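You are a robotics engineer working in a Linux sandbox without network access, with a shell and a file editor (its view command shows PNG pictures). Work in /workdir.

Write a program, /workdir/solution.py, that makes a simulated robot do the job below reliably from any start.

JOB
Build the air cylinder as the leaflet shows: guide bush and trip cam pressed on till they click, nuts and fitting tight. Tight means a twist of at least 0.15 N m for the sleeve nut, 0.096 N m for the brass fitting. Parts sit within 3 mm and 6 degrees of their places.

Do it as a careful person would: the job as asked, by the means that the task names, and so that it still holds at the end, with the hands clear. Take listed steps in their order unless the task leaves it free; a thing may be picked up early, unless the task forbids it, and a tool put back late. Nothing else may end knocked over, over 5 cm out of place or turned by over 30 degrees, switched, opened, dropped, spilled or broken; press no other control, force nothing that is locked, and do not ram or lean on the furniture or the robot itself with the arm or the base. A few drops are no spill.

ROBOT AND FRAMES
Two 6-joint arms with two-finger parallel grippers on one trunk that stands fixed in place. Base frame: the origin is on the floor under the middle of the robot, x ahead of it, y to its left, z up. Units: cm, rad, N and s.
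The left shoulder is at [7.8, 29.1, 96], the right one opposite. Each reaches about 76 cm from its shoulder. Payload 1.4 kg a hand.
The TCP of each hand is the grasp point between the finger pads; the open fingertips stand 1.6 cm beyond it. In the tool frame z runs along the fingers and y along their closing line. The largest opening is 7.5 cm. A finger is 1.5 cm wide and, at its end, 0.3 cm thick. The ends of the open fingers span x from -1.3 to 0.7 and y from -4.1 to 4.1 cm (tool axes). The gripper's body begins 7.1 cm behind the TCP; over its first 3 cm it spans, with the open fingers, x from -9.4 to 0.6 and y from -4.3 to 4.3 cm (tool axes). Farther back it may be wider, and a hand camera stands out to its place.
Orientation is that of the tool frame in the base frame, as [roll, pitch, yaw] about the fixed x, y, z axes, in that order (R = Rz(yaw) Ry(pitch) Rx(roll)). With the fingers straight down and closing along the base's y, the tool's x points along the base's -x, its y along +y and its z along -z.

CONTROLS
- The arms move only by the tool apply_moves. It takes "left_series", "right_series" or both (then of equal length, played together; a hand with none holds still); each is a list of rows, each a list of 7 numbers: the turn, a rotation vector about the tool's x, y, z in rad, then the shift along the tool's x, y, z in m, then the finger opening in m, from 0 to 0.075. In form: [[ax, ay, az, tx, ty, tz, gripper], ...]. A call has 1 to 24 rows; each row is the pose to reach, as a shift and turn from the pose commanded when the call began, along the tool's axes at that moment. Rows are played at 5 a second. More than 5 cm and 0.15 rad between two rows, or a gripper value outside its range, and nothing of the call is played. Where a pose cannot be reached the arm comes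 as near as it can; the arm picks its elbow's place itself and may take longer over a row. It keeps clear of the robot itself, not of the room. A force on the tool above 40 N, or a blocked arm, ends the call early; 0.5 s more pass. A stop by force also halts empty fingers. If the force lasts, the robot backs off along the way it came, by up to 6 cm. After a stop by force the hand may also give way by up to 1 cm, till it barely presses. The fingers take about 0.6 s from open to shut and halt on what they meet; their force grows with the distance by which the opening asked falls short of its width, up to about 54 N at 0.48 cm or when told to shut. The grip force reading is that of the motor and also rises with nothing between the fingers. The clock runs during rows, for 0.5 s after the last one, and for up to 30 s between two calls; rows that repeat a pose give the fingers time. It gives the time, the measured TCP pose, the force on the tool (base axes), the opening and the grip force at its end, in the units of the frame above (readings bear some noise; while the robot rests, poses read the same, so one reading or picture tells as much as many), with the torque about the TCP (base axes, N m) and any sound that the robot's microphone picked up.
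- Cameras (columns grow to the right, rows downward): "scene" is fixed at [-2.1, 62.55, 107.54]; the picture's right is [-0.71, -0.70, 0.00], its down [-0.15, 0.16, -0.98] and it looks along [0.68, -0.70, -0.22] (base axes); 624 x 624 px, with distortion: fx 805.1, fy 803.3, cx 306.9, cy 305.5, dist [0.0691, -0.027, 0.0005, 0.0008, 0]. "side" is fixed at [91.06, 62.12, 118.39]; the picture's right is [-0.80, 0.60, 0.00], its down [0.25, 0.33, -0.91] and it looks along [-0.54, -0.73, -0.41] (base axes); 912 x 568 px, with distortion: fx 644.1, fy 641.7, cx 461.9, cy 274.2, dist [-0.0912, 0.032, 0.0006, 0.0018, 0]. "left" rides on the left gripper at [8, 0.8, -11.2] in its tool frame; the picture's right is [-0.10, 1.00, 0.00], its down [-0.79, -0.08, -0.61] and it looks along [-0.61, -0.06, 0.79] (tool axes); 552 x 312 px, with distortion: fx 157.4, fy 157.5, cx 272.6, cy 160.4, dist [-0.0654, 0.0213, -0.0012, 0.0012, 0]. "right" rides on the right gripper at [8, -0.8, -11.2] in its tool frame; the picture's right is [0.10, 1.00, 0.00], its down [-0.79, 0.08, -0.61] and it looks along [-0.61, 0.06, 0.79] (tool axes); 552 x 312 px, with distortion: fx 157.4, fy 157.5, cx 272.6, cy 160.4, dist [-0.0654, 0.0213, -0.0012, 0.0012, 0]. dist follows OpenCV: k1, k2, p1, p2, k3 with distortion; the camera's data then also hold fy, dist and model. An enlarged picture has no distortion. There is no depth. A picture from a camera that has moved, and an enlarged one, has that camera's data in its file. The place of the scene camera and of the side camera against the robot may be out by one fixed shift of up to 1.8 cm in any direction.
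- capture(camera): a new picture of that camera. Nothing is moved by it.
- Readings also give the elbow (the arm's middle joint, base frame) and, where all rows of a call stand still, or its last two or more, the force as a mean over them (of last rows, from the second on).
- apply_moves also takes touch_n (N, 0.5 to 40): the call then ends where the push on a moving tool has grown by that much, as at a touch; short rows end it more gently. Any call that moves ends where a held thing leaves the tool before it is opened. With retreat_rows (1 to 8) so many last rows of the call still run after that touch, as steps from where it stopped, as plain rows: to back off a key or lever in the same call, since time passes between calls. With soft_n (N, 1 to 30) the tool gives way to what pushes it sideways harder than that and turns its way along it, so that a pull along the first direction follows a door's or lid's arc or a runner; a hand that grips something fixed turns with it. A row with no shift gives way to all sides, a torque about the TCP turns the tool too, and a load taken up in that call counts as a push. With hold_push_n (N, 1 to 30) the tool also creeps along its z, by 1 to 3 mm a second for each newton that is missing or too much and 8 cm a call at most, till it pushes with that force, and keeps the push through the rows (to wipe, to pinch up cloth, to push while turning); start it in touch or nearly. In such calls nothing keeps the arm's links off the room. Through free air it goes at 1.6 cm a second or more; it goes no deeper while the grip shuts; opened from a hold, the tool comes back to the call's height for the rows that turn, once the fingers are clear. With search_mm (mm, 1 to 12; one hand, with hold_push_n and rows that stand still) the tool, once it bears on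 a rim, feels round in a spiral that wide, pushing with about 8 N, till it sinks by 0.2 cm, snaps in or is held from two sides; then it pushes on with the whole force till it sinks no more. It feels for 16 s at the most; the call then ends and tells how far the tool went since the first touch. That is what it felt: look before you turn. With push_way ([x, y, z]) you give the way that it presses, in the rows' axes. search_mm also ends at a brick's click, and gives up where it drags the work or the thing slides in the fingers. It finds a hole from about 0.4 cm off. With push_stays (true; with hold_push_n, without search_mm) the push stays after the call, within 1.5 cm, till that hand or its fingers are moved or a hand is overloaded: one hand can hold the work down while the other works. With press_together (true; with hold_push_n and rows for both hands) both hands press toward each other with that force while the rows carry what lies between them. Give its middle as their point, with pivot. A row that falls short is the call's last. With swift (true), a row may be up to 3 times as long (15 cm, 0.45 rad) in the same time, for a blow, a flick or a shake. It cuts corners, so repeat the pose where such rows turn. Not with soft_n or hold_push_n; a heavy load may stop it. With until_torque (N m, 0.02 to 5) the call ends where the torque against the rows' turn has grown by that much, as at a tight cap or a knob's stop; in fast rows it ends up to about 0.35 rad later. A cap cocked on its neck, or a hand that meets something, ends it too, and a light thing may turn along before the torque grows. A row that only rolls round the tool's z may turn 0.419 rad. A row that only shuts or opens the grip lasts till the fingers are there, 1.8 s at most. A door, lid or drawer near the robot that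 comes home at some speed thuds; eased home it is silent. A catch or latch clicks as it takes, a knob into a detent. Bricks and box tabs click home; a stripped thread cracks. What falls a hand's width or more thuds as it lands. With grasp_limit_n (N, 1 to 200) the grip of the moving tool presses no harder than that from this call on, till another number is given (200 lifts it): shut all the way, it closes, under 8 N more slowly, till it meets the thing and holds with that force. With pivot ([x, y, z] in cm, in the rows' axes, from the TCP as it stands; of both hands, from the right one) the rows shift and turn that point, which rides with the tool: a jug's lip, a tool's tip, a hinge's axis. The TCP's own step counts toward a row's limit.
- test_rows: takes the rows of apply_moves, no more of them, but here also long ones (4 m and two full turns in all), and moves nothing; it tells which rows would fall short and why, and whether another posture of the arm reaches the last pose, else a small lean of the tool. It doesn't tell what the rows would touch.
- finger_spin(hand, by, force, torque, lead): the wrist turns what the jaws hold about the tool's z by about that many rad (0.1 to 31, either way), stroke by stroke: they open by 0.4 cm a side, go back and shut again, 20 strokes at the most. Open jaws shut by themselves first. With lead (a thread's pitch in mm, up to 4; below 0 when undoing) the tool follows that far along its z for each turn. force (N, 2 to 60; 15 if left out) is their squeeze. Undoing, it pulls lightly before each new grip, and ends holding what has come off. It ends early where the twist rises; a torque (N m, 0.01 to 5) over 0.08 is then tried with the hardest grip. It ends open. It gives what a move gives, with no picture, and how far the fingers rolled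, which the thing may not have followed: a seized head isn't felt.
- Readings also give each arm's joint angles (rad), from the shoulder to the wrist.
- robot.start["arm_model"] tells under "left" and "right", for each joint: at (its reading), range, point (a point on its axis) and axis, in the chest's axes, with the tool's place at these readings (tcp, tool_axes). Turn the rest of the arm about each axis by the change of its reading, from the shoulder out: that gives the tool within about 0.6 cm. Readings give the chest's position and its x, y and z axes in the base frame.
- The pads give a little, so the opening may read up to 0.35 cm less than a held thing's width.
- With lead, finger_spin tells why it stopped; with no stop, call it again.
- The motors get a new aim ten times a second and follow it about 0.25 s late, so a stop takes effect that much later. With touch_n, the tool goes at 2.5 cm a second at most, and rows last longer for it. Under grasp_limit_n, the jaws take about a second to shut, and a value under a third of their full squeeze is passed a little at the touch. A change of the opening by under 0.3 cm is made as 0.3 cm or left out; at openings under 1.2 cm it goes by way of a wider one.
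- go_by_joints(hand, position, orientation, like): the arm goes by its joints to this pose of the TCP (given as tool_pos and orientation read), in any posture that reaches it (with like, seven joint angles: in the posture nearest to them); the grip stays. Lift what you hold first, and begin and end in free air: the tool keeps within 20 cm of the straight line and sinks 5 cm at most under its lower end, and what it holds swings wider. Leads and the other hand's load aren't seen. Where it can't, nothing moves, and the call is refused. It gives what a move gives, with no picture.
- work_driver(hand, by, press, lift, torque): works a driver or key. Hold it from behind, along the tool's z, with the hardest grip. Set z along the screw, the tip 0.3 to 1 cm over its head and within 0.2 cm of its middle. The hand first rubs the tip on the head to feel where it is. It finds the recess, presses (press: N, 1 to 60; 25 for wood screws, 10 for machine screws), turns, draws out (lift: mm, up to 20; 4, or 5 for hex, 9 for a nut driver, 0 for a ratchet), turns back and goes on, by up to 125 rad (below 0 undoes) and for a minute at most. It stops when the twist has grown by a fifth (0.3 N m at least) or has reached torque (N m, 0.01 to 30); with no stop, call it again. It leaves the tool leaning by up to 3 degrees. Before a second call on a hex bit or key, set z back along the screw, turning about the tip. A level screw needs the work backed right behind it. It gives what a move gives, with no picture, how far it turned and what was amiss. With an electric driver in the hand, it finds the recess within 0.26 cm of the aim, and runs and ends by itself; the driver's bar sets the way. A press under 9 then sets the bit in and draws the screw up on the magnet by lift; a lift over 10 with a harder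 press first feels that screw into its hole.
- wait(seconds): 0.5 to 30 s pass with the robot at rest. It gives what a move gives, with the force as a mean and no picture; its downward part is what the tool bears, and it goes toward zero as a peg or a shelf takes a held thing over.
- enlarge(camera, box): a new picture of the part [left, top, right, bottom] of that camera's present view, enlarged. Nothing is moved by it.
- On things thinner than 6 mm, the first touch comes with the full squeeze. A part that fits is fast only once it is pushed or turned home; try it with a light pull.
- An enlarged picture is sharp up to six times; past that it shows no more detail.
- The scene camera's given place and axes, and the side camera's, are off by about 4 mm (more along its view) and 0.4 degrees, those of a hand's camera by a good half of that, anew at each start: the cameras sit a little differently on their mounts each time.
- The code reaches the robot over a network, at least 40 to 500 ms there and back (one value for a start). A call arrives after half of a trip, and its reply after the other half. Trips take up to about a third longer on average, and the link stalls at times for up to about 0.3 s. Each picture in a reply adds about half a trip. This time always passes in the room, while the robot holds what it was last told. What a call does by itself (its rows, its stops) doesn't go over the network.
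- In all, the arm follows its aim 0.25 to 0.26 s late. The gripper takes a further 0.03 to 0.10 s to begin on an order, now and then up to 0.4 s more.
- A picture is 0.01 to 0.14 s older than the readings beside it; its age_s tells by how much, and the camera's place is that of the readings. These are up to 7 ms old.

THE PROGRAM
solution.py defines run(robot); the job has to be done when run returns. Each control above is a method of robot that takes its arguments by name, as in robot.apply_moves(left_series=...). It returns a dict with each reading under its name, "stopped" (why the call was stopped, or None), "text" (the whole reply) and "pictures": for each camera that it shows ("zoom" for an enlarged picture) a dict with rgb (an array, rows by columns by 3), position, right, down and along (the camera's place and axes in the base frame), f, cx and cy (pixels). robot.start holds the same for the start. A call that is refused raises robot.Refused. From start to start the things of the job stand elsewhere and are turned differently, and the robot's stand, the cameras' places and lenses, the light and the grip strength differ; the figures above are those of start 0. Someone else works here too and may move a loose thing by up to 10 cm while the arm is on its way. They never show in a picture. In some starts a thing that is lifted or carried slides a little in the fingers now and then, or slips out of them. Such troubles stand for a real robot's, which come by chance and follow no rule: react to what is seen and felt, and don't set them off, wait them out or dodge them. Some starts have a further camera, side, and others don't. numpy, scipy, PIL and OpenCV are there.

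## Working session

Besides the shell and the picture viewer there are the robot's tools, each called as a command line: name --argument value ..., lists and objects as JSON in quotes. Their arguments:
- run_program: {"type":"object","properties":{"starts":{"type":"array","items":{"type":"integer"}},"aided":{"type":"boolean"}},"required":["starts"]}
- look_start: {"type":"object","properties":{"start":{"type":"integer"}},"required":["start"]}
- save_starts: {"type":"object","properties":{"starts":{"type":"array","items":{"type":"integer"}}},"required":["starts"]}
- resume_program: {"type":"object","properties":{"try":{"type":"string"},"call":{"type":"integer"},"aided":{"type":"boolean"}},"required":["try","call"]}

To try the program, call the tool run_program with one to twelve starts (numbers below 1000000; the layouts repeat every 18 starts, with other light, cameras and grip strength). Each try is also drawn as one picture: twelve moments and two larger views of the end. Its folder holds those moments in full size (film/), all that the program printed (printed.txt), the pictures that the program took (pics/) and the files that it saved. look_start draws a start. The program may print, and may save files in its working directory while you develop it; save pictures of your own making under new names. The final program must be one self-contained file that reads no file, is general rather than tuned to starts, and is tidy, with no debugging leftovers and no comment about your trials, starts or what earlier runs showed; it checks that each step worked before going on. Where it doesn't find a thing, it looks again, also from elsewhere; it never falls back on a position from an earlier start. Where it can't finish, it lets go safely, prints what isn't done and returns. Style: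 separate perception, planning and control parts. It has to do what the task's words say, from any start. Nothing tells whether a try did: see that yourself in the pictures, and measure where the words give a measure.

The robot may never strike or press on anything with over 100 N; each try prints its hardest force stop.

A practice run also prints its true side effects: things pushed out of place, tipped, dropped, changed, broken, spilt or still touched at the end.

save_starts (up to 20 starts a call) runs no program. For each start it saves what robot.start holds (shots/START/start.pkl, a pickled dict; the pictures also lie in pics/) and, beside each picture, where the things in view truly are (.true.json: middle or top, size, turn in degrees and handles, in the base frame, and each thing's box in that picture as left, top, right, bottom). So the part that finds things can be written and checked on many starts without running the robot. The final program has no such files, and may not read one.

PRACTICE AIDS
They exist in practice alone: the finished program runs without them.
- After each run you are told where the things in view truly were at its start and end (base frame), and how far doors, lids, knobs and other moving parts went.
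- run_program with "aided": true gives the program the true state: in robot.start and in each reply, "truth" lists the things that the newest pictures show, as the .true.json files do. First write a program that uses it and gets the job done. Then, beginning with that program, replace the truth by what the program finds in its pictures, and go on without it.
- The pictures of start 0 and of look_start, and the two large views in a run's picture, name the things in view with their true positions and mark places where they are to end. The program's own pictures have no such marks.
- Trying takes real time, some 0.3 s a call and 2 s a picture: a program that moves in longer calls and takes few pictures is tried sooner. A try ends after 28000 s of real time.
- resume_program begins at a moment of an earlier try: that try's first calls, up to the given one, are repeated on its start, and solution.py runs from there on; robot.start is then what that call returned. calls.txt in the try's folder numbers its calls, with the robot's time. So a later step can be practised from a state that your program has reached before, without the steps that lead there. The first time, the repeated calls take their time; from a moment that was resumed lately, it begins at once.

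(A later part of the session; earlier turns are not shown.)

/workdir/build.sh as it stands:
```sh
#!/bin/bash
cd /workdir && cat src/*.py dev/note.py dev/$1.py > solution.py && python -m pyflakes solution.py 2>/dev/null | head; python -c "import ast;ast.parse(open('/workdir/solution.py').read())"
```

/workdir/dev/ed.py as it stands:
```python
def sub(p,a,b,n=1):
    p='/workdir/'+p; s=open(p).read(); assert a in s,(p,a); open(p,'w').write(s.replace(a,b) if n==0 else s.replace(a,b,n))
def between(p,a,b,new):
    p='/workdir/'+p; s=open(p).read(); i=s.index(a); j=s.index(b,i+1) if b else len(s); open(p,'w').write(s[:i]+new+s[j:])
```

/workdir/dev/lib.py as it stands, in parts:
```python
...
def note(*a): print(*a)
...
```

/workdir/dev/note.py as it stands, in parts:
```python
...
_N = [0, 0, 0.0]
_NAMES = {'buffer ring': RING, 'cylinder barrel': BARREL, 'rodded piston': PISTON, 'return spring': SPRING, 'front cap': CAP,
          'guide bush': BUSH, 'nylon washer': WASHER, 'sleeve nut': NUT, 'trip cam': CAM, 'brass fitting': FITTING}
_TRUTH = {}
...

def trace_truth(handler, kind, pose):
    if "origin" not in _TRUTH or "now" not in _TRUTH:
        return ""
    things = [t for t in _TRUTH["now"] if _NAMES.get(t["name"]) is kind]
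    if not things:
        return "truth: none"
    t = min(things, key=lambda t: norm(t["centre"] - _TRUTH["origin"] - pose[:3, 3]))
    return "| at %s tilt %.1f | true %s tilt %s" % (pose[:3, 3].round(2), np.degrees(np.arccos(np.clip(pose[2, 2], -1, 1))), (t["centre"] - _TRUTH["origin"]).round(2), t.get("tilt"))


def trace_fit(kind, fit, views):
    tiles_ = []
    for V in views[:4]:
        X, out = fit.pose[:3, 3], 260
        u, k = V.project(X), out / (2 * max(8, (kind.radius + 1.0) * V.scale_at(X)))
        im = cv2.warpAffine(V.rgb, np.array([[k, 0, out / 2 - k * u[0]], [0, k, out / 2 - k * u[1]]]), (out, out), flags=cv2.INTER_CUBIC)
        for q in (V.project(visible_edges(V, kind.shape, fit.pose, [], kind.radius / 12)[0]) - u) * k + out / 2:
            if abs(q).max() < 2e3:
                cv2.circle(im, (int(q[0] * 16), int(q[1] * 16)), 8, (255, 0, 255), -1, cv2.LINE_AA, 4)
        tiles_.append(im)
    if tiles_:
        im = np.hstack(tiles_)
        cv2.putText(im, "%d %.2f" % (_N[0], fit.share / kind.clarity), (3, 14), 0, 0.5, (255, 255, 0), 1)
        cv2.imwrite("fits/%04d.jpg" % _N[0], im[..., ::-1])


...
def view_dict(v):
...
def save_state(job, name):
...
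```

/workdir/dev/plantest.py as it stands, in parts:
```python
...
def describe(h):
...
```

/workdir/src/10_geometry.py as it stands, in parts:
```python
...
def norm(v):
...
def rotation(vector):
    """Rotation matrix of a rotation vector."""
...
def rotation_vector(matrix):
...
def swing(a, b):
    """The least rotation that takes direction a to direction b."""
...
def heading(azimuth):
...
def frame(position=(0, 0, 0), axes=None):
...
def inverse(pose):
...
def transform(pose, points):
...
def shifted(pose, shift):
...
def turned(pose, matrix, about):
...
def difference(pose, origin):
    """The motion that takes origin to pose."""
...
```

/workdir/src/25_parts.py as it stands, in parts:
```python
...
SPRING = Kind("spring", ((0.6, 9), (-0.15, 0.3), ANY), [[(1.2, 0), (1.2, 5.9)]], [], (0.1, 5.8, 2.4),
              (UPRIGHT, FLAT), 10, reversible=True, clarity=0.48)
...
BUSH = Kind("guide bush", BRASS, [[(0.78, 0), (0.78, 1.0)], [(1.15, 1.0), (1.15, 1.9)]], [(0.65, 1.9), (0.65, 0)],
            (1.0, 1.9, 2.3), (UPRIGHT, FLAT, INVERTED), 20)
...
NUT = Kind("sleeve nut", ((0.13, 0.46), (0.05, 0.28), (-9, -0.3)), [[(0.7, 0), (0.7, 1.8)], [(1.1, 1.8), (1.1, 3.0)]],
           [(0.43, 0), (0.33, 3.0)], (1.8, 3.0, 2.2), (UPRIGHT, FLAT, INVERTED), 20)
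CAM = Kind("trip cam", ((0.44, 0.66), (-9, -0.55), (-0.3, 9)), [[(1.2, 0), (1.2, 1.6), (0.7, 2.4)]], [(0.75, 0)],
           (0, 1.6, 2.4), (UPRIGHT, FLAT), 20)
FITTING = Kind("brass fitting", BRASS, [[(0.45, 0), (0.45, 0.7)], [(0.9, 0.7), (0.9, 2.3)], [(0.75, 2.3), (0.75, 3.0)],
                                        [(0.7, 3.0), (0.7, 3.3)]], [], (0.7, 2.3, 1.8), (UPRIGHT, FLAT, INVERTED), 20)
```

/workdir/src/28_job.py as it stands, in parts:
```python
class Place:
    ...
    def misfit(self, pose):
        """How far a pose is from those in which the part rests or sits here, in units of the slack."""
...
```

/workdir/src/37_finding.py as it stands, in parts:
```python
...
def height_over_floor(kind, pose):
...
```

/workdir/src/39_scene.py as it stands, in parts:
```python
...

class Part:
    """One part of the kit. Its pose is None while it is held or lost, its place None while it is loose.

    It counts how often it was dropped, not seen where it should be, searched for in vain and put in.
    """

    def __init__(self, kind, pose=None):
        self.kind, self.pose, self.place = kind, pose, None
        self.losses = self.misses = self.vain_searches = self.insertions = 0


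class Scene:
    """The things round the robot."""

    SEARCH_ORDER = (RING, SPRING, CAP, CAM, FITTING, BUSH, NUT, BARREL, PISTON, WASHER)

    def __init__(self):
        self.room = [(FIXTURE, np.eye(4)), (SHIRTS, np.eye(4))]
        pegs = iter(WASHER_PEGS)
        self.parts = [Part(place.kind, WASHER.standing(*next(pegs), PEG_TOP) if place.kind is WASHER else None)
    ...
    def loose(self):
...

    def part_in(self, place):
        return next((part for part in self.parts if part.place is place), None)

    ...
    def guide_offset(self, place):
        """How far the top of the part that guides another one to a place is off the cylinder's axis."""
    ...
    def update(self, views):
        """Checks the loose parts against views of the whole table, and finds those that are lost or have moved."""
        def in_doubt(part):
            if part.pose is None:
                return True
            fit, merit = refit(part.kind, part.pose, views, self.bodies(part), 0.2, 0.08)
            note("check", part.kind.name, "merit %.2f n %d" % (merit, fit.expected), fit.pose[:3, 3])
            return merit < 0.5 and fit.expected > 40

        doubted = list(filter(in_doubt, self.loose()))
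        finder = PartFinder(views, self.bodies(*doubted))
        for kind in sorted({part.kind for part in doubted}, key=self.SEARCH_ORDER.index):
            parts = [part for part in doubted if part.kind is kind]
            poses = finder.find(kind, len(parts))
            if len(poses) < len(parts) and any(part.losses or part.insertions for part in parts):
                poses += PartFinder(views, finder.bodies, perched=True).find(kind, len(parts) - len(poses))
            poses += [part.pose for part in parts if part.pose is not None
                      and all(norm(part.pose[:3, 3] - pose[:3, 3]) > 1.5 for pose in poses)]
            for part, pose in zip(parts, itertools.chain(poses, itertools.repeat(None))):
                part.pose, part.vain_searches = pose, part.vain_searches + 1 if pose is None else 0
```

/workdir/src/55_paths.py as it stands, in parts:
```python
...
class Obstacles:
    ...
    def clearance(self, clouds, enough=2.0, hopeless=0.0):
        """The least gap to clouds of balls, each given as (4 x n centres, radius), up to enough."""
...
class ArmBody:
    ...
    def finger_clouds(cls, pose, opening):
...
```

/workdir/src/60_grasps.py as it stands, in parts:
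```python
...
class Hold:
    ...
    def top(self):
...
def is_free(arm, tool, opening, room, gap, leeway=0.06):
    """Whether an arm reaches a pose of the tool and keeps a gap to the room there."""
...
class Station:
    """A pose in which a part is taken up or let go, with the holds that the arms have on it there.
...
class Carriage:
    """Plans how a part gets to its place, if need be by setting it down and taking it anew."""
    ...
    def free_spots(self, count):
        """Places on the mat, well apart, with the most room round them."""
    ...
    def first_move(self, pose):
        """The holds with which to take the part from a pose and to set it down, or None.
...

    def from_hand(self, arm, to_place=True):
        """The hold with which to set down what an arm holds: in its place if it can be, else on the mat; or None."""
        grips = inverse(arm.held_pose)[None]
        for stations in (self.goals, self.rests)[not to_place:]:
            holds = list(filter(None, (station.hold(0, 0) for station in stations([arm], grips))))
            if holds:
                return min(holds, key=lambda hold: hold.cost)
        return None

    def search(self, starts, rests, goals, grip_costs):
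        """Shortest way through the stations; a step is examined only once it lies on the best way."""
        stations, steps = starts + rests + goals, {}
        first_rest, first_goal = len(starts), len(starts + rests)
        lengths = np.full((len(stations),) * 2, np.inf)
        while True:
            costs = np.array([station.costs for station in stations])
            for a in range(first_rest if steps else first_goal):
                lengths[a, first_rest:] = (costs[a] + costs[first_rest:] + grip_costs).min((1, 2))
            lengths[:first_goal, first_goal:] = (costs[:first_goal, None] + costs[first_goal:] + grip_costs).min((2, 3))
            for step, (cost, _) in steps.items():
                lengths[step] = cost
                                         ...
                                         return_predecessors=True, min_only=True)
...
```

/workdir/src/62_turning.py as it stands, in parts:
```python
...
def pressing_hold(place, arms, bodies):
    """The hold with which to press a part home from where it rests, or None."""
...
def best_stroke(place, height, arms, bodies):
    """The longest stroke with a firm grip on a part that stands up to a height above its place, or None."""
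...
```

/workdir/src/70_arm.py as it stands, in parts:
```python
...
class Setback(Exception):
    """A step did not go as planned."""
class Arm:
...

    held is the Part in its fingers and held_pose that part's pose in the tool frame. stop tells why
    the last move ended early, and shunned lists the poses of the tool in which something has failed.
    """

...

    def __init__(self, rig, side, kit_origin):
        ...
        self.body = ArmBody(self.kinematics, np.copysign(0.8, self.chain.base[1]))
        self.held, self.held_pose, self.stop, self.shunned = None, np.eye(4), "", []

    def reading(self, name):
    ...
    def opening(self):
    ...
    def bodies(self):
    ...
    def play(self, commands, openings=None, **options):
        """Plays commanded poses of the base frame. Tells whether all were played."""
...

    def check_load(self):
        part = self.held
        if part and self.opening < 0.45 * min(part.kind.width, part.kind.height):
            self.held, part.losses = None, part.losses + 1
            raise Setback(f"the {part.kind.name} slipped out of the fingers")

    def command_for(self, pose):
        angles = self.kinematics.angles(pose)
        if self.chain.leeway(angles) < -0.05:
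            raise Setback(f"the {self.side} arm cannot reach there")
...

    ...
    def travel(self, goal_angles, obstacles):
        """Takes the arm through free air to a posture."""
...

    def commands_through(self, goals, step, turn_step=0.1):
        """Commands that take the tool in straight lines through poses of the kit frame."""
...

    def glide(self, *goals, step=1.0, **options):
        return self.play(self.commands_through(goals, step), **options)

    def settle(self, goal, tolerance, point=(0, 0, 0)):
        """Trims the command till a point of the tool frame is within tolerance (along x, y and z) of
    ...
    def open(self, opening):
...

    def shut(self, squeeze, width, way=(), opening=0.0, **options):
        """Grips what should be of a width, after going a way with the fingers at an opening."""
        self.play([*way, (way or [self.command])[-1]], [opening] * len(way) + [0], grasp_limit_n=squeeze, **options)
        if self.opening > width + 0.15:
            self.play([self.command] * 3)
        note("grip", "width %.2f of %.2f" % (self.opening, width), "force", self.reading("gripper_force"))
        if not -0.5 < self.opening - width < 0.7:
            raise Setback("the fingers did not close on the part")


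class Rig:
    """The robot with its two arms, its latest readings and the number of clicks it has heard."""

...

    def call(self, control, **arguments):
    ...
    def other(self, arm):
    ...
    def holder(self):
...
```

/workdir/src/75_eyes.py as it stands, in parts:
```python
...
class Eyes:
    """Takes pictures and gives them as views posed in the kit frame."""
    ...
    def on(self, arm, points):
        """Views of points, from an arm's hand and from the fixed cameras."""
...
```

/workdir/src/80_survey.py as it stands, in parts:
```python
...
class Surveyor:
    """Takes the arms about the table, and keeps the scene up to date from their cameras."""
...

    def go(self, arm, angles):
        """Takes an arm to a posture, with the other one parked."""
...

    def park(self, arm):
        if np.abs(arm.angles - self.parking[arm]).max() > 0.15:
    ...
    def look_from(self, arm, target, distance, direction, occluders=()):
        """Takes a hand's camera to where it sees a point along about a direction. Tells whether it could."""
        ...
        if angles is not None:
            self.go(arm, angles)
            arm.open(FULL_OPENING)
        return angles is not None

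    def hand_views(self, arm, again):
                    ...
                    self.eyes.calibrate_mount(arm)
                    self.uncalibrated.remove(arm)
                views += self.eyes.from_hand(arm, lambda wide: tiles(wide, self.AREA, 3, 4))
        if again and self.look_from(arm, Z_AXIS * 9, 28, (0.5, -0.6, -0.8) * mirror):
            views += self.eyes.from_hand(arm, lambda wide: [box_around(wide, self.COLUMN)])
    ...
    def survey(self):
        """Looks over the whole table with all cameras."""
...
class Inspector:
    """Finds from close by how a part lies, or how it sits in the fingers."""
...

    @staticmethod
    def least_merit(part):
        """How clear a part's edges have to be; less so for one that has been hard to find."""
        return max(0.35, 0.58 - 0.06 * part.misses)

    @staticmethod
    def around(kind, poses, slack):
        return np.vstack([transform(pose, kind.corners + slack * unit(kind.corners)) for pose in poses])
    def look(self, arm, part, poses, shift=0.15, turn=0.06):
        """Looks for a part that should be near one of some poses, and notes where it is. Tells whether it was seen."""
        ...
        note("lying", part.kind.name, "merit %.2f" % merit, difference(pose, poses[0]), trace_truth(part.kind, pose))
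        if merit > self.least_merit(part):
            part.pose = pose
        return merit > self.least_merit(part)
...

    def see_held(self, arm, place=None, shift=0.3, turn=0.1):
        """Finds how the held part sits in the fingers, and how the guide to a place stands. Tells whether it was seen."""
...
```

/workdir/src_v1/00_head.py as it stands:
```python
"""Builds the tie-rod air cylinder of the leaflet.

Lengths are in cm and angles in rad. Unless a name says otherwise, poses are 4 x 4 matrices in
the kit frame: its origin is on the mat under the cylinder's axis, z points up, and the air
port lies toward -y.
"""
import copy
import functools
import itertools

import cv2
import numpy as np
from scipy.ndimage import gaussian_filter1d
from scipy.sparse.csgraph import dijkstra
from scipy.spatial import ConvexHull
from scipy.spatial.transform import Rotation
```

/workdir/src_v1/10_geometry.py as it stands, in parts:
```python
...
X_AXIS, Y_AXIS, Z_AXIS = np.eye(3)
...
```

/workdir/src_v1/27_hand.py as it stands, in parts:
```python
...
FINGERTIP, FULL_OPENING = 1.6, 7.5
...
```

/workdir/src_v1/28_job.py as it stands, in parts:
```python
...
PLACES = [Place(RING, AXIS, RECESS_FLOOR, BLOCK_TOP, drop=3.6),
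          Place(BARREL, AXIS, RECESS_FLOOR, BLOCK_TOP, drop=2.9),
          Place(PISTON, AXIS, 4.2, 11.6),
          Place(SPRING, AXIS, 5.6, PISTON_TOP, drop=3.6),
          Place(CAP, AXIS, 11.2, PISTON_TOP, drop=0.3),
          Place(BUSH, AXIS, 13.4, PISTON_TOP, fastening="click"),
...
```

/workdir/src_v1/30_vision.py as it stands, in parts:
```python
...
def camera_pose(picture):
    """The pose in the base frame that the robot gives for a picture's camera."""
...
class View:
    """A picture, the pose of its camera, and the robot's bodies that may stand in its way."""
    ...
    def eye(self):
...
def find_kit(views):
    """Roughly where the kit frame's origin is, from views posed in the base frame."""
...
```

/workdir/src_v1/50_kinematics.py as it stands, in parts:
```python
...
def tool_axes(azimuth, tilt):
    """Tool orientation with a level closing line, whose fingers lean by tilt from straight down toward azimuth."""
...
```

```bash
cd /workdir; python3 - <<'EOF'
exec(open('/workdir/dev/ed.py').read())
sub('src/00_head.py','import copy\n','import contextlib\nimport copy\n')
between('src/70_arm.py','    def check_load','    def command_for','''    def check_load(self):
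        part = self.held
        if part and "left the tool" in self.stop:
            self.rig.call("wait", seconds=1.5)
        if part and self.opening < 0.2:
            self.held, part.losses = None, part.losses + 1
            raise Setback(f"the {part.kind.name} slipped out of the fingers")

''')
sub('src/70_arm.py','''    held is the Part in its fingers and held_pose that part's pose in the tool frame. stop tells why
    the last move ended early, and shunned lists the poses of the tool in which something has failed.
''','''    held is the Part in its fingers, held_pose that part's pose in the tool frame, and good_grip tells
    whether it may be put in like that. stop tells why the last move ended early, and shunned lists
    the poses of the tool in which something has failed.
''')
sub('src/70_arm.py','''        self.held, self.held_pose, self.stop, self.shunned = None, np.eye(4), "", []
''','''        self.held, self.held_pose, self.good_grip = None, np.eye(4), True
        self.stop, self.shunned = "", []
''')
sub('src/70_arm.py','''    def glide(self, *goals, step=1.0, **options):
        return self.play(self.commands_through(goals, step), **options)
''','''    def glide(self, *goals, step=1.0, turn_step=0.1, **options):
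        return self.play(self.commands_through(goals, step, turn_step), **options)
''')
sub('src/70_arm.py','def commands_through(self, goals, step, turn_step=0.1):','def commands_through(self, goals, step, turn_step):')
between('src/70_arm.py','    def shut','class Rig','''    def shut(self, squeeze, width, way=(), opening=0.0, **options):
        """Grips, after going a way of commands at an opening. Tells whether the fingers met about a width."""
        self.play([*way, (way or [self.command])[-1]], [opening] * len(way) + [0], grasp_limit_n=squeeze, **options)
        if self.opening > width + 0.15:
            self.play([self.command] * 3, [0] * 3)
        note("grip", "width %.2f of %.2f" % (self.opening, width), "force", self.reading("gripper_force"))
        return -0.5 < self.opening - width < 0.7


''')
between('src/80_survey.py','    def go(self','    def park','''    def go(self, arm, angles, opening=None):
        """Takes an arm to a posture, with the other one parked; if it is empty, with an opening."""
        self.park(self.rig.other(arm))
        obstacles = self.obstacles(arm)
        if not arm.held and abs(opening - arm.opening) > 0.3:
            if any(obstacles.clearance(arm.body.finger_clouds(arm.pose, width)) < 0.3
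                   for width in np.linspace(arm.opening, opening, 6)):
                self.park(arm)
            arm.open(opening)
        arm.travel(angles, obstacles)

''')
sub('src/80_survey.py','def go(self, arm, angles, opening=None):','def go(self, arm, angles, opening=FULL_OPENING):')
sub('src/80_survey.py','''            self.go(arm, angles)
            arm.open(FULL_OPENING)
''','''            self.go(arm, angles)
''')
sub('src/80_survey.py','''                    self.uncalibrated.remove(arm)
''','''                    self.uncalibrated.remove(arm)
                    arm.open(FULL_OPENING)
''')
between('src/80_survey.py','        if merit > self.least_merit(part):\n            part.pose = pose','    def see_held','''        part.inspected = merit > self.least_merit(part)
        part.pose = pose if part.inspected else poses[0]
        return part.inspected

    def look_again(self, arm, part, poses):
        """Looks for a part from elsewhere and in a wider round. If it isn't there, it has to be searched for."""
        centre = poses[0][:3, 3]
        way = centre - (arm.pose @ arm.mount)[:3, 3]
        direction = heading(np.arctan2(way[1], way[0]) - np.copysign(0.8, arm.chain.base[1])) * 0.7 - Z_AXIS
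        self.surveyor.look_from(arm, centre, 20, direction, self.scene.bodies(part))
        if not self.look(arm, part, poses, 0.45, 0.2):
            part.doubted, part.misses = True, part.misses + 1
            raise Setback(f"the {part.kind.name} is not where it should be")

''')
between('src/39_scene.py','class Part','class Scene','''class Part:
    """One part of the kit. Its pose is None while it is held or lost, its place None while it is loose.

    An inspected pose was seen from close by, a doubted one was not borne out. It is counted how often
    the part was dropped, not seen where it should be, searched for in vain and let go in its place.
    """

    def __init__(self, kind, pose=None):
        self.kind, self.pose, self.place = kind, pose, None
        self.inspected = self.doubted = False
        self.losses = self.misses = self.vain_searches = self.insertions = 0


''')
sub('src/39_scene.py','''    def part_in(self''','''    def needs_search(self):
        return any(part.doubted or (part.pose is None and part.vain_searches < 2) for part in self.loose())

    def part_in(self''')
sub('src/39_scene.py','''            if part.pose is None:
                return True
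''','''            if part.doubted or part.pose is None:
                return True
''')
sub('src/39_scene.py','''                part.pose, part.vain_searches = pose, part.vain_searches + 1 if pose is None else 0
''','''                part.pose, part.inspected, part.doubted = pose, False, False
                part.vain_searches = part.vain_searches + 1 if pose is None else 0
''')
between('src/60_grasps.py','    def from_hand','    def search','''    def spills(self, arms, grips):
        """Stations from which a held part is let fall a little way onto the mat, however it sits in the fingers."""
        stations = []
        for spot, azimuth, tilt in itertools.product(self.free_spots(3), (-0.8, 0, 0.8), (0.2, 0.6)):
            pose = frame(spot, tool_axes(azimuth, tilt) @ grips[0, :3, :3].T)
            lift = max(0.3 - height_over_floor(self.kind, pose), 2.2 - (pose @ grips[0])[2, 3])
            stations.append(Station(self.kind, shifted(pose, Z_AXIS * lift), arms, self.room, grips))
        return stations

    def from_hand(self, arm, to_place):
        """The hold with which to set down what an arm holds: in its place if it may be, else on the mat; or None."""
        grips = inverse(arm.held_pose)[None]
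        for stations in (self.goals, self.rests, self.spills)[not to_place:]:
            holds = list(filter(None, (station.hold(0, 0) for station in stations([arm], grips))))
            if holds:
                note("FROM HAND", self.kind.name, stations.__name__, describe(min(holds, key=lambda hold: hold.cost)))
                return min(holds, key=lambda hold: hold.cost)
        return None

''')
EOF
cat > src/85_handling.py <<'EOF'


# =============================================================================================
# Control: taking parts up and setting them down
# =============================================================================================

def carried_along(kind, old, new, free_tilt=0.0):
    """The least rigid motion that takes a part from one pose to one like another; a tilt up to free_tilt is left."""
    turn = rotation_vector(swing(old[:3, 2], new[:3, 2]))
    matrix = rotation(turn * max(0.0, 1 - free_tilt / (norm(turn) + 1e-9)))
    if not kind.round:
        x, y, _ = new[:3, :3].T @ matrix @ old[:3, 0]
        matrix = rotation(new[:3, 2] * (np.pi / 4 - (np.arctan2(y, x) + np.pi / 4) % (np.pi / 2))) @ matrix
    return shifted(turned(np.eye(4), matrix, old[:3, 3]), new[:3, 3] - old[:3, 3])


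class Handler:
    """Takes parts up, and sets them down under the cameras' guidance."""

    TOUCH, DOWN, CENTRED = 15, 0.22, 0.11

    def __init__(self, scene, surveyor, inspector):
        self.scene, self.surveyor, self.inspector = scene, surveyor, inspector

    def go_over(self, hold):
        self.surveyor.go(hold.arm, hold.arm.kinematics.angles(hold.top), hold.opening)

    @contextlib.contextmanager
    def visit(self, hold):
        """Brings the hand over a hold, and up from it again whatever happens there."""
        arm = hold.arm
        try:
            self.go_over(hold)
            yield arm
        except Setback:
            arm.shunned.append(hold.tool)
            raise
        finally:
            way_up = hold.top[:3, 3] - arm.pose[:3, 3]
            if way_up[2] > 0.3 and norm(way_up[:2]) < 3:
                if not arm.held:
                    arm.open(hold.opening)
                arm.glide(shifted(arm.pose, Z_AXIS * way_up[2]), step=0.9)

    def see_under(self, hold, part, poses):
        """Finds how a part lies under the hand that is over a hold."""
        if not self.inspector.look(hold.arm, part, poses):
            self.inspector.look_again(hold.arm, part, poses)
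            self.go_over(hold)
            self.inspector.look(hold.arm, part, [part.pose])

    def reach(self, hold, tool, tolerance):
        """Takes the open hand from over a hold down to about that hold."""
        arm = hold.arm
        if hold.rise > 3:
            arm.glide(shifted(tool, Z_AXIS * hold.rise))
        arm.glide(shifted(tool, -Z_AXIS * 0.07), step=0.5, touch_n=self.TOUCH)
        if arm.pose[2, 3] - tool[2, 3] > 0.4:
            raise Setback("the fingers met something on their way down")
        arm.settle(tool, tolerance)

    def take(self, part, hold):
        """Takes a part up, unless it proves to lie otherwise than the hold was planned for. Tells whether it did."""
        kind, planned = part.kind, part.pose
        with self.visit(hold) as arm:
            self.see_under(hold, part, [planned] + [planned @ FLIP] * (kind in (NUT, BUSH, CAM, FITTING)))
            change = carried_along(kind, planned, part.pose)
            if norm(transform(change, hold.tool[:3, 3]) - hold.tool[:3, 3]) > 0.3 or change[:3, :3].trace() < 2.99:
                return False
            change = change @ frame(planned[:3, 3] - hold.station.pose[:3, 3])
            self.reach(hold, change @ hold.tool, (0.12, 0.12, 0.09 if kind.height < 2 else 0.15))
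            held_pose = inverse(arm.pose) @ change @ hold.station.pose
            held_pose[1, 3] = (inverse(hold.tool) @ hold.station.pose)[1, 3]
            if not arm.shut(kind.squeeze, hold.width):
                part.doubted = True
                raise Setback(f"the fingers did not close on the {kind.name}")
            arm.held, arm.held_pose, arm.good_grip, part.pose = part, held_pose, True, None
        return True

    def aim(self, hold):
        """The pose of the tool that brings the held part to a station, as the part now sits in the fingers."""
        arm, station = hold.arm, hold.station
        tool = carried_along(station.kind, hold.tool @ arm.held_pose, station.pose, 0.04 / station.kind.height) @ hold.tool
        if not is_free(arm, tool, hold.width, station.room, -0.1, 0.02):
            raise Setback(f"the {station.kind.name} has moved in the fingers")
        return tool

    def deliver(self, hold):
        """Takes the held part to a station, lets it go there and sees where it has come to rest."""
        part, place = hold.arm.held, hold.station.place
        with self.visit(hold) as arm:
            if not self.inspector.see_held(arm, place) and place:
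                arm.good_grip, part.misses = False, part.misses + 1
                raise Setback(f"the {part.kind.name} cannot be made out in the fingers")
            if place:
                self.insert(hold)
                part.insertions += 1
            else:
                self.lower(hold)
            part.pose, arm.held = arm.pose @ arm.held_pose, None
            arm.open(hold.opening)
        if place:
            heights = [0, part.pose[2, 3] - place.rest[2, 3], place.depth]
            poses = [shifted(place.rest, Z_AXIS * height) for index, height in enumerate(heights)
                     if all(abs(height - other) > 0.4 for other in heights[:index])]
        else:
            poses = [part.pose]
        if self.inspector.look(arm, part, poses, 0.25, 0.1):
            return
        if place and part.kind is SPRING and heights[1] < place.caught:
            part.inspected = True  # It is round the rod, and has sunk out of sight into the barrel.
        else:
            self.inspector.look_again(arm, part, poses)

    def lower(self, hold):
        """Stands the held part on the mat."""
        arm, tool = hold.arm, self.aim(hold)
        arm.glide(shifted(tool, Z_AXIS * 0.3), step=0.5, touch_n=self.TOUCH)
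        if not arm.stop:
            arm.settle(shifted(tool, Z_AXIS * 0.3), (0.3, 0.3, 0.15))
            arm.glide(tool)

    def insert(self, hold):
        """Lowers the held part into its place, till it can be let go."""
        arm, place, goal = hold.arm, hold.station.place, hold.station.pose
        drop, foot = goal[2, 3] - place.rest[2, 3], -Z_AXIS * place.kind.height / 2
        entry = max(place.depth - drop, 0) + 0.3
        if hold.rise - entry > 3:
            arm.glide(shifted(self.aim(hold), Z_AXIS * (entry + 0.8)), step=0.8)
            self.inspector.see_held(arm, place, 0.1, 0.03)
        for attempt in range(4):
            tool, offset = self.aim(hold), self.scene.guide_offset(place)
            over = shifted(tool, offset + Z_AXIS * entry)
            low = shifted(tool, offset * min(1, drop / place.depth) - Z_AXIS * 0.2 * (place.travel > 0))
            arm.glide(shifted(over, Z_AXIS * 0.5), shifted(over, Z_AXIS * 0.25), over, step=0.7)
            arm.settle(over, (0.06, 0.06, 0.25), transform(arm.held_pose, foot))
            arm.glide(low, step=0.5, touch_n=self.TOUCH)
            stirred = arm.pose[2, 3] - tool[2, 3] > self.DOWN
            if stirred:
                self.stir(arm, low, 0.15 + 0.08 * attempt)
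            elif drop > place.caught:
                arm.settle(low, (0.06, 0.06, 0.25), transform(arm.held_pose, foot))
            self.inspector.see_held(arm, None, 0.15, 0.05)
            miss = transform(arm.pose @ arm.held_pose, foot) - transform(goal, foot) - offset
            down, caught, centred = miss[2] < self.DOWN, drop + miss[2] < place.caught, norm(miss[:2]) < self.CENTRED
            note("insert", attempt, "miss", miss, "stirred", stirred, "caught", caught, "F", arm.reading("wrist_force"))
            if (caught and (down or stirred)) or (centred and (down or attempt > 1)):
                return
        arm.good_grip = False
        raise Setback(f"the {place.kind.name} does not go in")

    def stir(self, arm, low, radius):
        """Moves a part that is held up on its way down round in a spiral, bearing on it lightly, and then on down."""
        bearing = shifted(low, Z_AXIS * max(0.0, arm.pose[2, 3] - 0.3 - low[2, 3]))
        arm.glide(*(shifted(bearing, heading(step * np.pi / 4) * radius * min(1, step / 8)) for step in range(17)), bearing)
        arm.glide(low, step=0.3, touch_n=self.TOUCH)
EOF
cat > src/87_fastening.py <<'EOF'


# =============================================================================================
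# Control: pressing and screwing
# =============================================================================================

HARDEST = 200


class Wrench:
    """A hand that screws a part on, stroke by stroke.

    height is how far the part should still be above its place, and turned how far the fingers have
    taken it round.
    """

    def __init__(self, stroke, part):
        self.stroke, self.part, self.arm = stroke, part, stroke.hold.arm
        shift = part.pose[:3, 3] - part.place.pose[:3, 3]
        self.centre = part.place.pose[:3, 3] + np.clip(shift, -0.1, 0.1) * [1, 1, 0]
        self.seated_tool = shifted(stroke.hold.tool, self.centre - stroke.hold.station.pose[:3, 3])
        self.height = float(np.clip(shift[2], 0, part.place.travel))
        self.loose, self.angle, self.turned = self.height > part.place.travel - 0.15, 0.0, 0.0

    def tool(self, angle, push=0.0):
        return turned(shifted(self.seated_tool, Z_AXIS * (self.height - push)), rotation(Z_AXIS * angle), self.centre)

    def arc(self, end, step, push=0.0):
        angles = np.linspace(self.angle, end, int(abs(end - self.angle) / step) + 2)
        return [self.tool(angle, push) for angle in angles[1:-1]] + [self.tool(end)]

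    def measure_angle(self):
        middle = (self.stroke.start + self.stroke.end) / 2
        self.angle = middle + difference(self.arm.pose, self.tool(middle))[5]

    def regrip(self, angle):
        """Opens the fingers, swings to an angle and grips."""
        way = [self.arm.command, *self.arm.commands_through(self.arc(angle, 0.25), 3.0, 0.3)]
        squeeze = self.part.kind.squeeze if self.loose and not self.turned else HARDEST
        gripped = self.arm.shut(squeeze, self.stroke.hold.width, way + way[-1:] * 2, self.stroke.opening, swift=True)
        self.measure_angle()
        if not gripped:
            raise Setback(f"the fingers did not close on the {self.part.kind.name}")

    def turn(self, start, torque, most=np.inf):
        """Makes one stroke from an angle, of at most so much. Gives its length and whether the torque ended it."""
        self.regrip(start)
        start, push = self.angle, 0.25 if self.loose and self.turned < 4 else 0.12
        self.arm.glide(*self.arc(max(self.stroke.end, start - most), 0.135, push), turn_step=0.149, until_torque=torque)
        self.measure_angle()
        length, stop = max(0.0, start - self.angle), self.arm.stop
        self.turned, self.height = self.turned + length, max(0.0, self.height - length * PITCH / (2 * np.pi))
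        note("turn", "%.2f total %.1f height %.2f" % (length, self.turned, self.height), "limit %.2f" % torque, bool(stop), "off", difference(self.arm.pose, self.tool(self.angle))[:3], "F", self.arm.reading("wrist_force"), "T", self.arm.reading("torque"), trace_truth(self.part.kind, self.part.pose, self.arm))
        if stop and "torque" not in stop and "out of reach" not in stop:
            raise Setback(f"a stroke on the {self.part.kind.name} was stopped")
        return length, "torque" in stop

    def let_go(self):
        self.arm.open(self.stroke.opening)
        self.arm.glide(*self.arc(0.0, 0.135), turn_step=0.149)


class Fastener:
    """Presses and screws home the parts that rest in their places."""

    SHORT, GUARD_TORQUE, EARLY = 0.08, 0.12, 0.45

    def __init__(self, rig, scene, handler, inspector):
        self.rig, self.scene, self.handler, self.inspector = rig, scene, handler, inspector

    def see_in_place(self, hold, part):
        """Finds a part from over a hold. One that has left its place is loose again."""
        place = part.place
        poses = [part.pose] + [pose for pose in (place.rest, place.pose) if abs(pose[2, 3] - part.pose[2, 3]) > 0.3]
        part.place = None
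        self.handler.see_under(hold, part, poses)
        if place.misfit(part.pose) > 2:
            raise Setback(f"the {part.kind.name} has left its place")
        part.place = place

    def press(self, part):
        """Presses a part down, harder and harder, till it clicks."""
        hold, clicks = pressing_hold(part.place, self.rig.arms, self.scene.bodies(part)), self.rig.clicks
        if not hold:
            raise Setback(f"no hand can press the {part.kind.name}")
        with self.handler.visit(hold) as arm:
            self.see_in_place(hold, part)
            self.handler.reach(hold, shifted(hold.tool, (part.pose - hold.station.pose)[:3, 3]), (0.1, 0.1, 0.15))
            if not arm.shut(HARDEST, hold.width):
                raise Setback(f"the fingers did not close on the {part.kind.name}")
            for force in (16, 22, 28, 34):
                arm.glide(shifted(arm.pose, -Z_AXIS * force / 11), step=0.2, touch_n=force)
                note("pressed", force, "z %.2f" % (arm.pose[2, 3] - hold.tool[2, 3]), "F", arm.reading("wrist_force"), self.rig.clicks, trace_truth(part.kind, part.pose, arm))
                arm.glide(arm.pose)
                if self.rig.clicks > clicks:
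                    break
            else:
                raise Setback(f"the {part.kind.name} does not click")
        self.see_in_place(hold, part)

    @contextlib.contextmanager
    def wrench_on(self, part):
        """Puts a hand round a threaded part; afterwards takes it off and sees the part."""
        height = np.clip(part.pose[2, 3] - part.place.pose[2, 3], 0.15, part.place.travel)
        stroke = best_stroke(part.place, height, self.rig.arms, self.scene.bodies(part))
        if not stroke:
            raise Setback(f"no hand can turn the {part.kind.name}")
        note("STROKE", describe(stroke.hold), "%.2f %.2f" % (stroke.start, stroke.end))
        with self.handler.visit(stroke.hold):
            self.see_in_place(stroke.hold, part)
            wrench = Wrench(stroke, part)
            self.handler.reach(stroke.hold, wrench.tool(0.0), (0.1, 0.1, 0.15))
            try:
                yield wrench
            finally:
                wrench.let_go()
                part.pose = shifted(part.place.pose, Z_AXIS * wrench.height)
        self.see_in_place(stroke.hold, part)

    def check_height(self, part, most):
        """Checks that a threaded part has gone down. One whose thread has not taken is loose again."""
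        height = part.pose[2, 3] - part.place.pose[2, 3]
        if height > most:
            raise Setback(f"the {part.kind.name} has not gone down")

    def run_down(self, part):
        """Screws a nut on till it is about to bear, since one that bears alone would tip the cap."""
        with self.wrench_on(part) as wrench:
            early_stops = 0
            while wrench.height > self.SHORT + 0.005 and early_stops < 3:
                length, stopped = wrench.turn(wrench.stroke.start, self.GUARD_TORQUE * (1 + early_stops / 2),
                                              (wrench.height - self.SHORT) * 2 * np.pi / PITCH)
                if stopped and wrench.height < 0.2:
                    break
                early_stops = early_stops + 1 if length < self.EARLY else 0
        self.check_height(part, 0.25)

    def tighten(self, part):
        """Screws a part on till the twist stops two strokes running. Gives how far it went.

        Where no stop comes though the part must be down, the fingers slip first, and less twist is asked.
        """
        with self.wrench_on(part) as wrench:
            stroke, stops, slipped = wrench.stroke, 0, 0
            enough = (wrench.height / PITCH + 1) * 2 * np.pi
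            for _ in range(int(enough / (stroke.start - stroke.end)) + 12):
                start = max(stroke.end + 0.8, (stroke.start + stroke.end) / 2) if stops else stroke.start
                torque = part.place.twist * (2.2, 1.6, 1.15)[min(slipped // 2, 2)]
                length, stopped = wrench.turn(min(start, stroke.start), torque)
                slipped += wrench.turned > enough and not stopped
                stops = stops + 1 if stopped and length < self.EARLY else int(stopped)
                if stops == 2:
                    break
            else:
                raise Setback(f"the {part.kind.name} does not get tight")
        self.check_height(part, 0.17)
        return wrench.turned
EOF
cat > src/90_job.py <<'EOF'


# =============================================================================================
# The job
# =============================================================================================

class Job:
    """Builds the cylinder step by step. A step that meets a setback is taken up again from what is then seen."""

    ATTEMPTS, MOVES = 10, 8

    def __init__(self, robot):
        pictures = robot.start["pictures"]
        kit_origin = find_kit([View(camera, picture, camera_pose(picture)) for camera, picture in pictures.items()])
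        self.rig, self.scene = Rig(robot, kit_origin), Scene()
        eyes = Eyes(self.rig, self.scene)
        self.surveyor = Surveyor(self.rig, eyes, self.scene, kit_origin)
        self.inspector = Inspector(eyes, self.scene, self.surveyor)
        self.handler = Handler(self.scene, self.surveyor, self.inspector)
        self.fastener = Fastener(self.rig, self.scene, self.handler, self.inspector)
        self.clicks_before = {}

    def steps(self):
        """What is to be done, in the leaflet's order, as words and an action."""
        steps, nuts = [("look over the table", self.surveyor.survey)], [p for p in PLACES if p.kind is NUT]
        for place in PLACES:
            name, action = place.kind.name, self.put_in
            if place.twist:
                words, action = f"screw on a {name}", self.screw_on
            elif place.travel:
                words, action = f"press on the {name}", self.press_on
            else:
                words = f"put in a {name}"
            steps.append((words, functools.partial(action, place)))
            if place is nuts[-1]:
                steps += [("tighten a sleeve nut", functools.partial(self.tighten, nuts[index]))
                          for index in (3, 0, 1, 2) * 2]
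        return steps + [("take the hands clear", self.clear_away)]

    def carry_out(self, action):
        """Takes a step, again and again if need be. Tells whether it worked."""
        for _ in range(self.ATTEMPTS):
            try:
                action()
                return True
            except Setback as setback:
                print(f"Setback: {setback}.")
                note("SETBACK", setback)
        return False

    def loose_part_for(self, place):
        """The loose part that lies nearest to a place. While any part is missing, the table is looked over first."""
        def known():
            return [part for part in self.scene.loose() if part.kind is place.kind and part.pose is not None]

        if self.scene.needs_search() or not known():
            self.surveyor.survey()
        if not known():
            raise Setback(f"no {place.kind.name} is to be seen")
        return min(known(), key=lambda part: norm(part.pose[:3, 3] - place.pose[:3, 3]))

    def is_in(self, part, place, leniency):
        """Tells whether a loose part is seen to rest in a place, and if so notes that."""
        if place.misfit(part.pose) < leniency and not part.inspected:
            arm = min(self.rig.arms, key=lambda arm: norm(arm.kinematics.base[:3, 3] + arm.chain.base))
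            self.inspector.look_again(arm, part, [part.pose])
        part.place = place if place.misfit(part.pose) < leniency else None
        note("misfit", part.kind.name, "%.2f" % place.misfit(part.pose), "IN" if part.place else "")
        return part.place is place

    def put_in(self, place):
        """Brings a part to rest in a place, unless one is there. Gives that part."""
        for _ in range(self.MOVES):
            arm = self.rig.holder()
            part = self.scene.part_in(place) or (arm.held if arm else self.loose_part_for(place))
            if part.place or (not arm and self.is_in(part, place, 0.75 + 0.25 * max(1, part.insertions))):
                return part
            carriage = Carriage(place, self.rig.arms, self.scene.bodies(part))
            source, target = ((None, carriage.from_hand(arm, arm.good_grip)) if arm
                              else carriage.first_move(part.pose) or (None, None))
            if not target:
                if not arm and self.is_in(part, place, 2.5):
                    return part
                part.doubted = not arm
                raise Setback(f"no way is found to bring the {part.kind.name} to its place")
            if arm or self.handler.take(part, source):
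                self.handler.deliver(target)
        raise Setback(f"the {place.kind.name} is not yet in its place")

    def press_on(self, place):
        clicks = self.clicks_before.setdefault(place, self.rig.clicks)
        part = self.put_in(place)
        if self.rig.clicks == clicks:
            self.fastener.press(part)

    def screw_on(self, place):
        part = self.put_in(place)
        (self.fastener.run_down if place.kind is NUT else self.fastener.tighten)(part)

    def tighten(self, place):
        self.fastener.tighten(self.put_in(place))

    def clear_away(self):
        """Sets down what a hand still holds, and parks both arms."""
        arm = self.rig.holder()
        if arm:
            place = next(place for place in PLACES if place.kind is arm.held.kind)
            hold = Carriage(place, self.rig.arms, self.scene.bodies()).from_hand(arm, to_place=False)
            if hold:
                self.handler.deliver(hold)
        for arm in self.rig.arms:
            self.surveyor.park(arm)


def run(robot):
    job = Job(robot)
    steps = job.steps()
    for index, (words, action) in enumerate(steps):
        note("STEP", index, words)
        trace_step(job, index)
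        if not job.carry_out(action):
            job.carry_out(job.clear_away)
            print("Not done:", "; ".join(words for words, _ in steps[index:]) + ".")
            return
    print("The cylinder is built.")
EOF
```

```text
(no output)
```

```bash
cd /workdir; python3 - <<'EOF'
exec(open('/workdir/dev/ed.py').read())
between('src/87_fastening.py','    def see_in_place','    def press','''    def see_in_place(self, hold, part):
        """Finds a part from over a hold. One that isn't fast yet, and has left its place, is loose again."""
        place = part.place
        poses = [part.pose] + [pose for pose in (place.rest, place.pose) if abs(pose[2, 3] - part.pose[2, 3]) > 0.3]
        if part.fast:
            self.inspector.look(hold.arm, part, poses)
            return
        part.place = None
        self.handler.see_under(hold, part, poses)
        if place.misfit(part.pose) > 2:
            raise Setback(f"the {part.kind.name} has left its place")
        part.place = place

''')
sub('src/87_fastening.py','''                raise Setback(f"the {part.kind.name} does not click")
        self.see_in_place(hold, part)
''','''                raise Setback(f"the {part.kind.name} does not click")
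        part.pose, part.fast = part.place.pose, True
        self.see_in_place(hold, part)
''')
between('src/87_fastening.py','    def check_height','    def run_down','''    @staticmethod
    def check_height(part, most):
        if part.pose[2, 3] - part.place.pose[2, 3] > most:
            raise Setback(f"the {part.kind.name} has not gone down")
        part.fast = True

''')
sub('src/39_scene.py','self.inspected = self.doubted = False','self.inspected = self.doubted = self.fast = False')
sub('src/39_scene.py','''    An inspected pose was seen from close by, a doubted one was not borne out. It is counted how often
    the part was dropped, not seen where it should be, searched for in vain and let go in its place.
''','''    An inspected pose was seen from close by, a doubted one was not borne out, and a fast part is pressed
    or screwed on. It is counted how often the part was dropped, not seen where it should be, searched
    for in vain and let go in its place.
''')
sub('src/90_job.py','''            arm = min(self.rig.arms, key=lambda arm: norm(arm.kinematics.base[:3, 3] + arm.chain.base))
            self.inspector.look_again(arm, part, [part.pose])
''','''            nearer = min(self.rig.arms, key=lambda arm: norm(transform(arm.kinematics.base, arm.chain.base)))
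            self.inspector.look_again(nearer, part, [part.pose])
''')
sub('src/80_survey.py','abs(opening - arm.opening) > 0.3','abs(opening - arm.opening) > 0.15')
between('dev/note.py','def trace_truth','def trace_fit','''def trace_truth(kind, pose, arm=None):
    if "origin" not in _TRUTH or "now" not in _TRUTH:
        return ""
    things = [t for t in _TRUTH["now"] if _NAMES.get(t["name"]) is kind]
    if not things:
        return "truth: none"
    t = min(things, key=lambda t: norm(t["centre"] - _TRUTH["origin"] - pose[:3, 3]))
    extra = {k: v for k, v in t.items() if k not in ("name", "centre", "size", "yaw", "tilt", "foot_top_z", "box")}
    if arm:
        return "| true %s yaw %s tilt %s %s" % ((t["centre"] - _TRUTH["origin"]).round(2), t.get("yaw"), t.get("tilt"), extra or "")
    return "| at %s tilt %.1f | true %s tilt %s" % (pose[:3, 3].round(2), np.degrees(np.arccos(np.clip(pose[2, 2], -1, 1))), (t["centre"] - _TRUTH["origin"]).round(2), t.get("tilt"))


def trace_way(carriage, way):
    carriage.log = way


def trace_found(finder, found):
    return [(round(float(m), 2), p[:3, 3].round(1).tolist(), p[:3, 2].round(1).tolist()) for p, m in found]


def trace_survey(surveyor, views):
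    if _N[0] > 70:
        with open("survey_%d.pkl" % _N[0], "wb") as f:
            pickle.dump(dict(views=[view_dict(v) for v in views], room=[p for _, p in surveyor.scene.room],
                             parts=[(p.kind.name, p.pose, p.place is not None) for p in surveyor.scene.parts],
                             truth=_TRUTH.get("now"), origin=_TRUTH.get("origin")), f)


def trace_step(job, index):
    save_state(job, str(index))


''')
EOF
cat build.sh; cat dev/findtest.py | head -40
```

```text
#!/bin/bash
cd /workdir && cat src/*.py dev/note.py dev/$1.py > solution.py && python -m pyflakes solution.py 2>/dev/null | head; python -c "import ast;ast.parse(open('/workdir/solution.py').read())"
exec(open('dev/lib.py').read())
R=pickle.load(open('dev/truthfit.pkl','rb'))
def job(s):
    d,V=survey(s); st,tr,o=shot(s%18); T0=time.time(); out=[]
    if len(sys.argv)>1 and sys.argv[1]=='noside': V=[v for v in V if v.camera!='side']
    room=[(FIXTURE,np.eye(4)),(SHIRTS,np.eye(4)),*zip((TRUNK,TRAY,LEAFLET),pickle.load(open('dev/rooms.pkl','rb'))[s])]
    F=PartFinder(V,(-25.5,-33,-0.55),(32,38,13),room)
    for at in WASHER_PEGS: F.take(WASHER,WASHER.standing(*at,.9))
    for k,n in ((RING,1),(SPRING,1),(CAP,1),(CAM,1),(FITTING,1),(BUSH,1),(NUT,4),(BARREL,1),(PISTON,1)):
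        t0=time.time(); P=F.find(k,n); ms=sorted([m[0] for m in F.log])[::-1]
        ok=[1 for p in P for r in R[s] if KINDS[r[0]] is k and norm(p[:3,3]-r[1][:3,3])<(0.2 if k is not SPRING else .35) and (abs if k.reversible else float)(p[:3,2]@r[1][:3,2])>np.cos(.1)]
        out.append(f'{k.name.split()[-1][:4]} '+'/'.join('%d'%(100*m) for m in ms[n-1:n+1])+('' if len(ok)==n else f' XXX{sorted(F.log)[::-1][:n+1]} TRUE {[(r[1][:3,3].round(1).tolist(),r[1][:3,2].round(1).tolist()) for r in R[s] if KINDS[r[0]] is k]}')+(f' ({time.time()-t0:.1f})' if s==18 else ''))
    print(s,'%.0fs'%(time.time()-T0),' '.join(out),flush=True)
import multiprocessing as mp
with mp.Pool(2) as p: p.map(job,[int(a) for a in sys.argv[2:]] or range(18,36))
```

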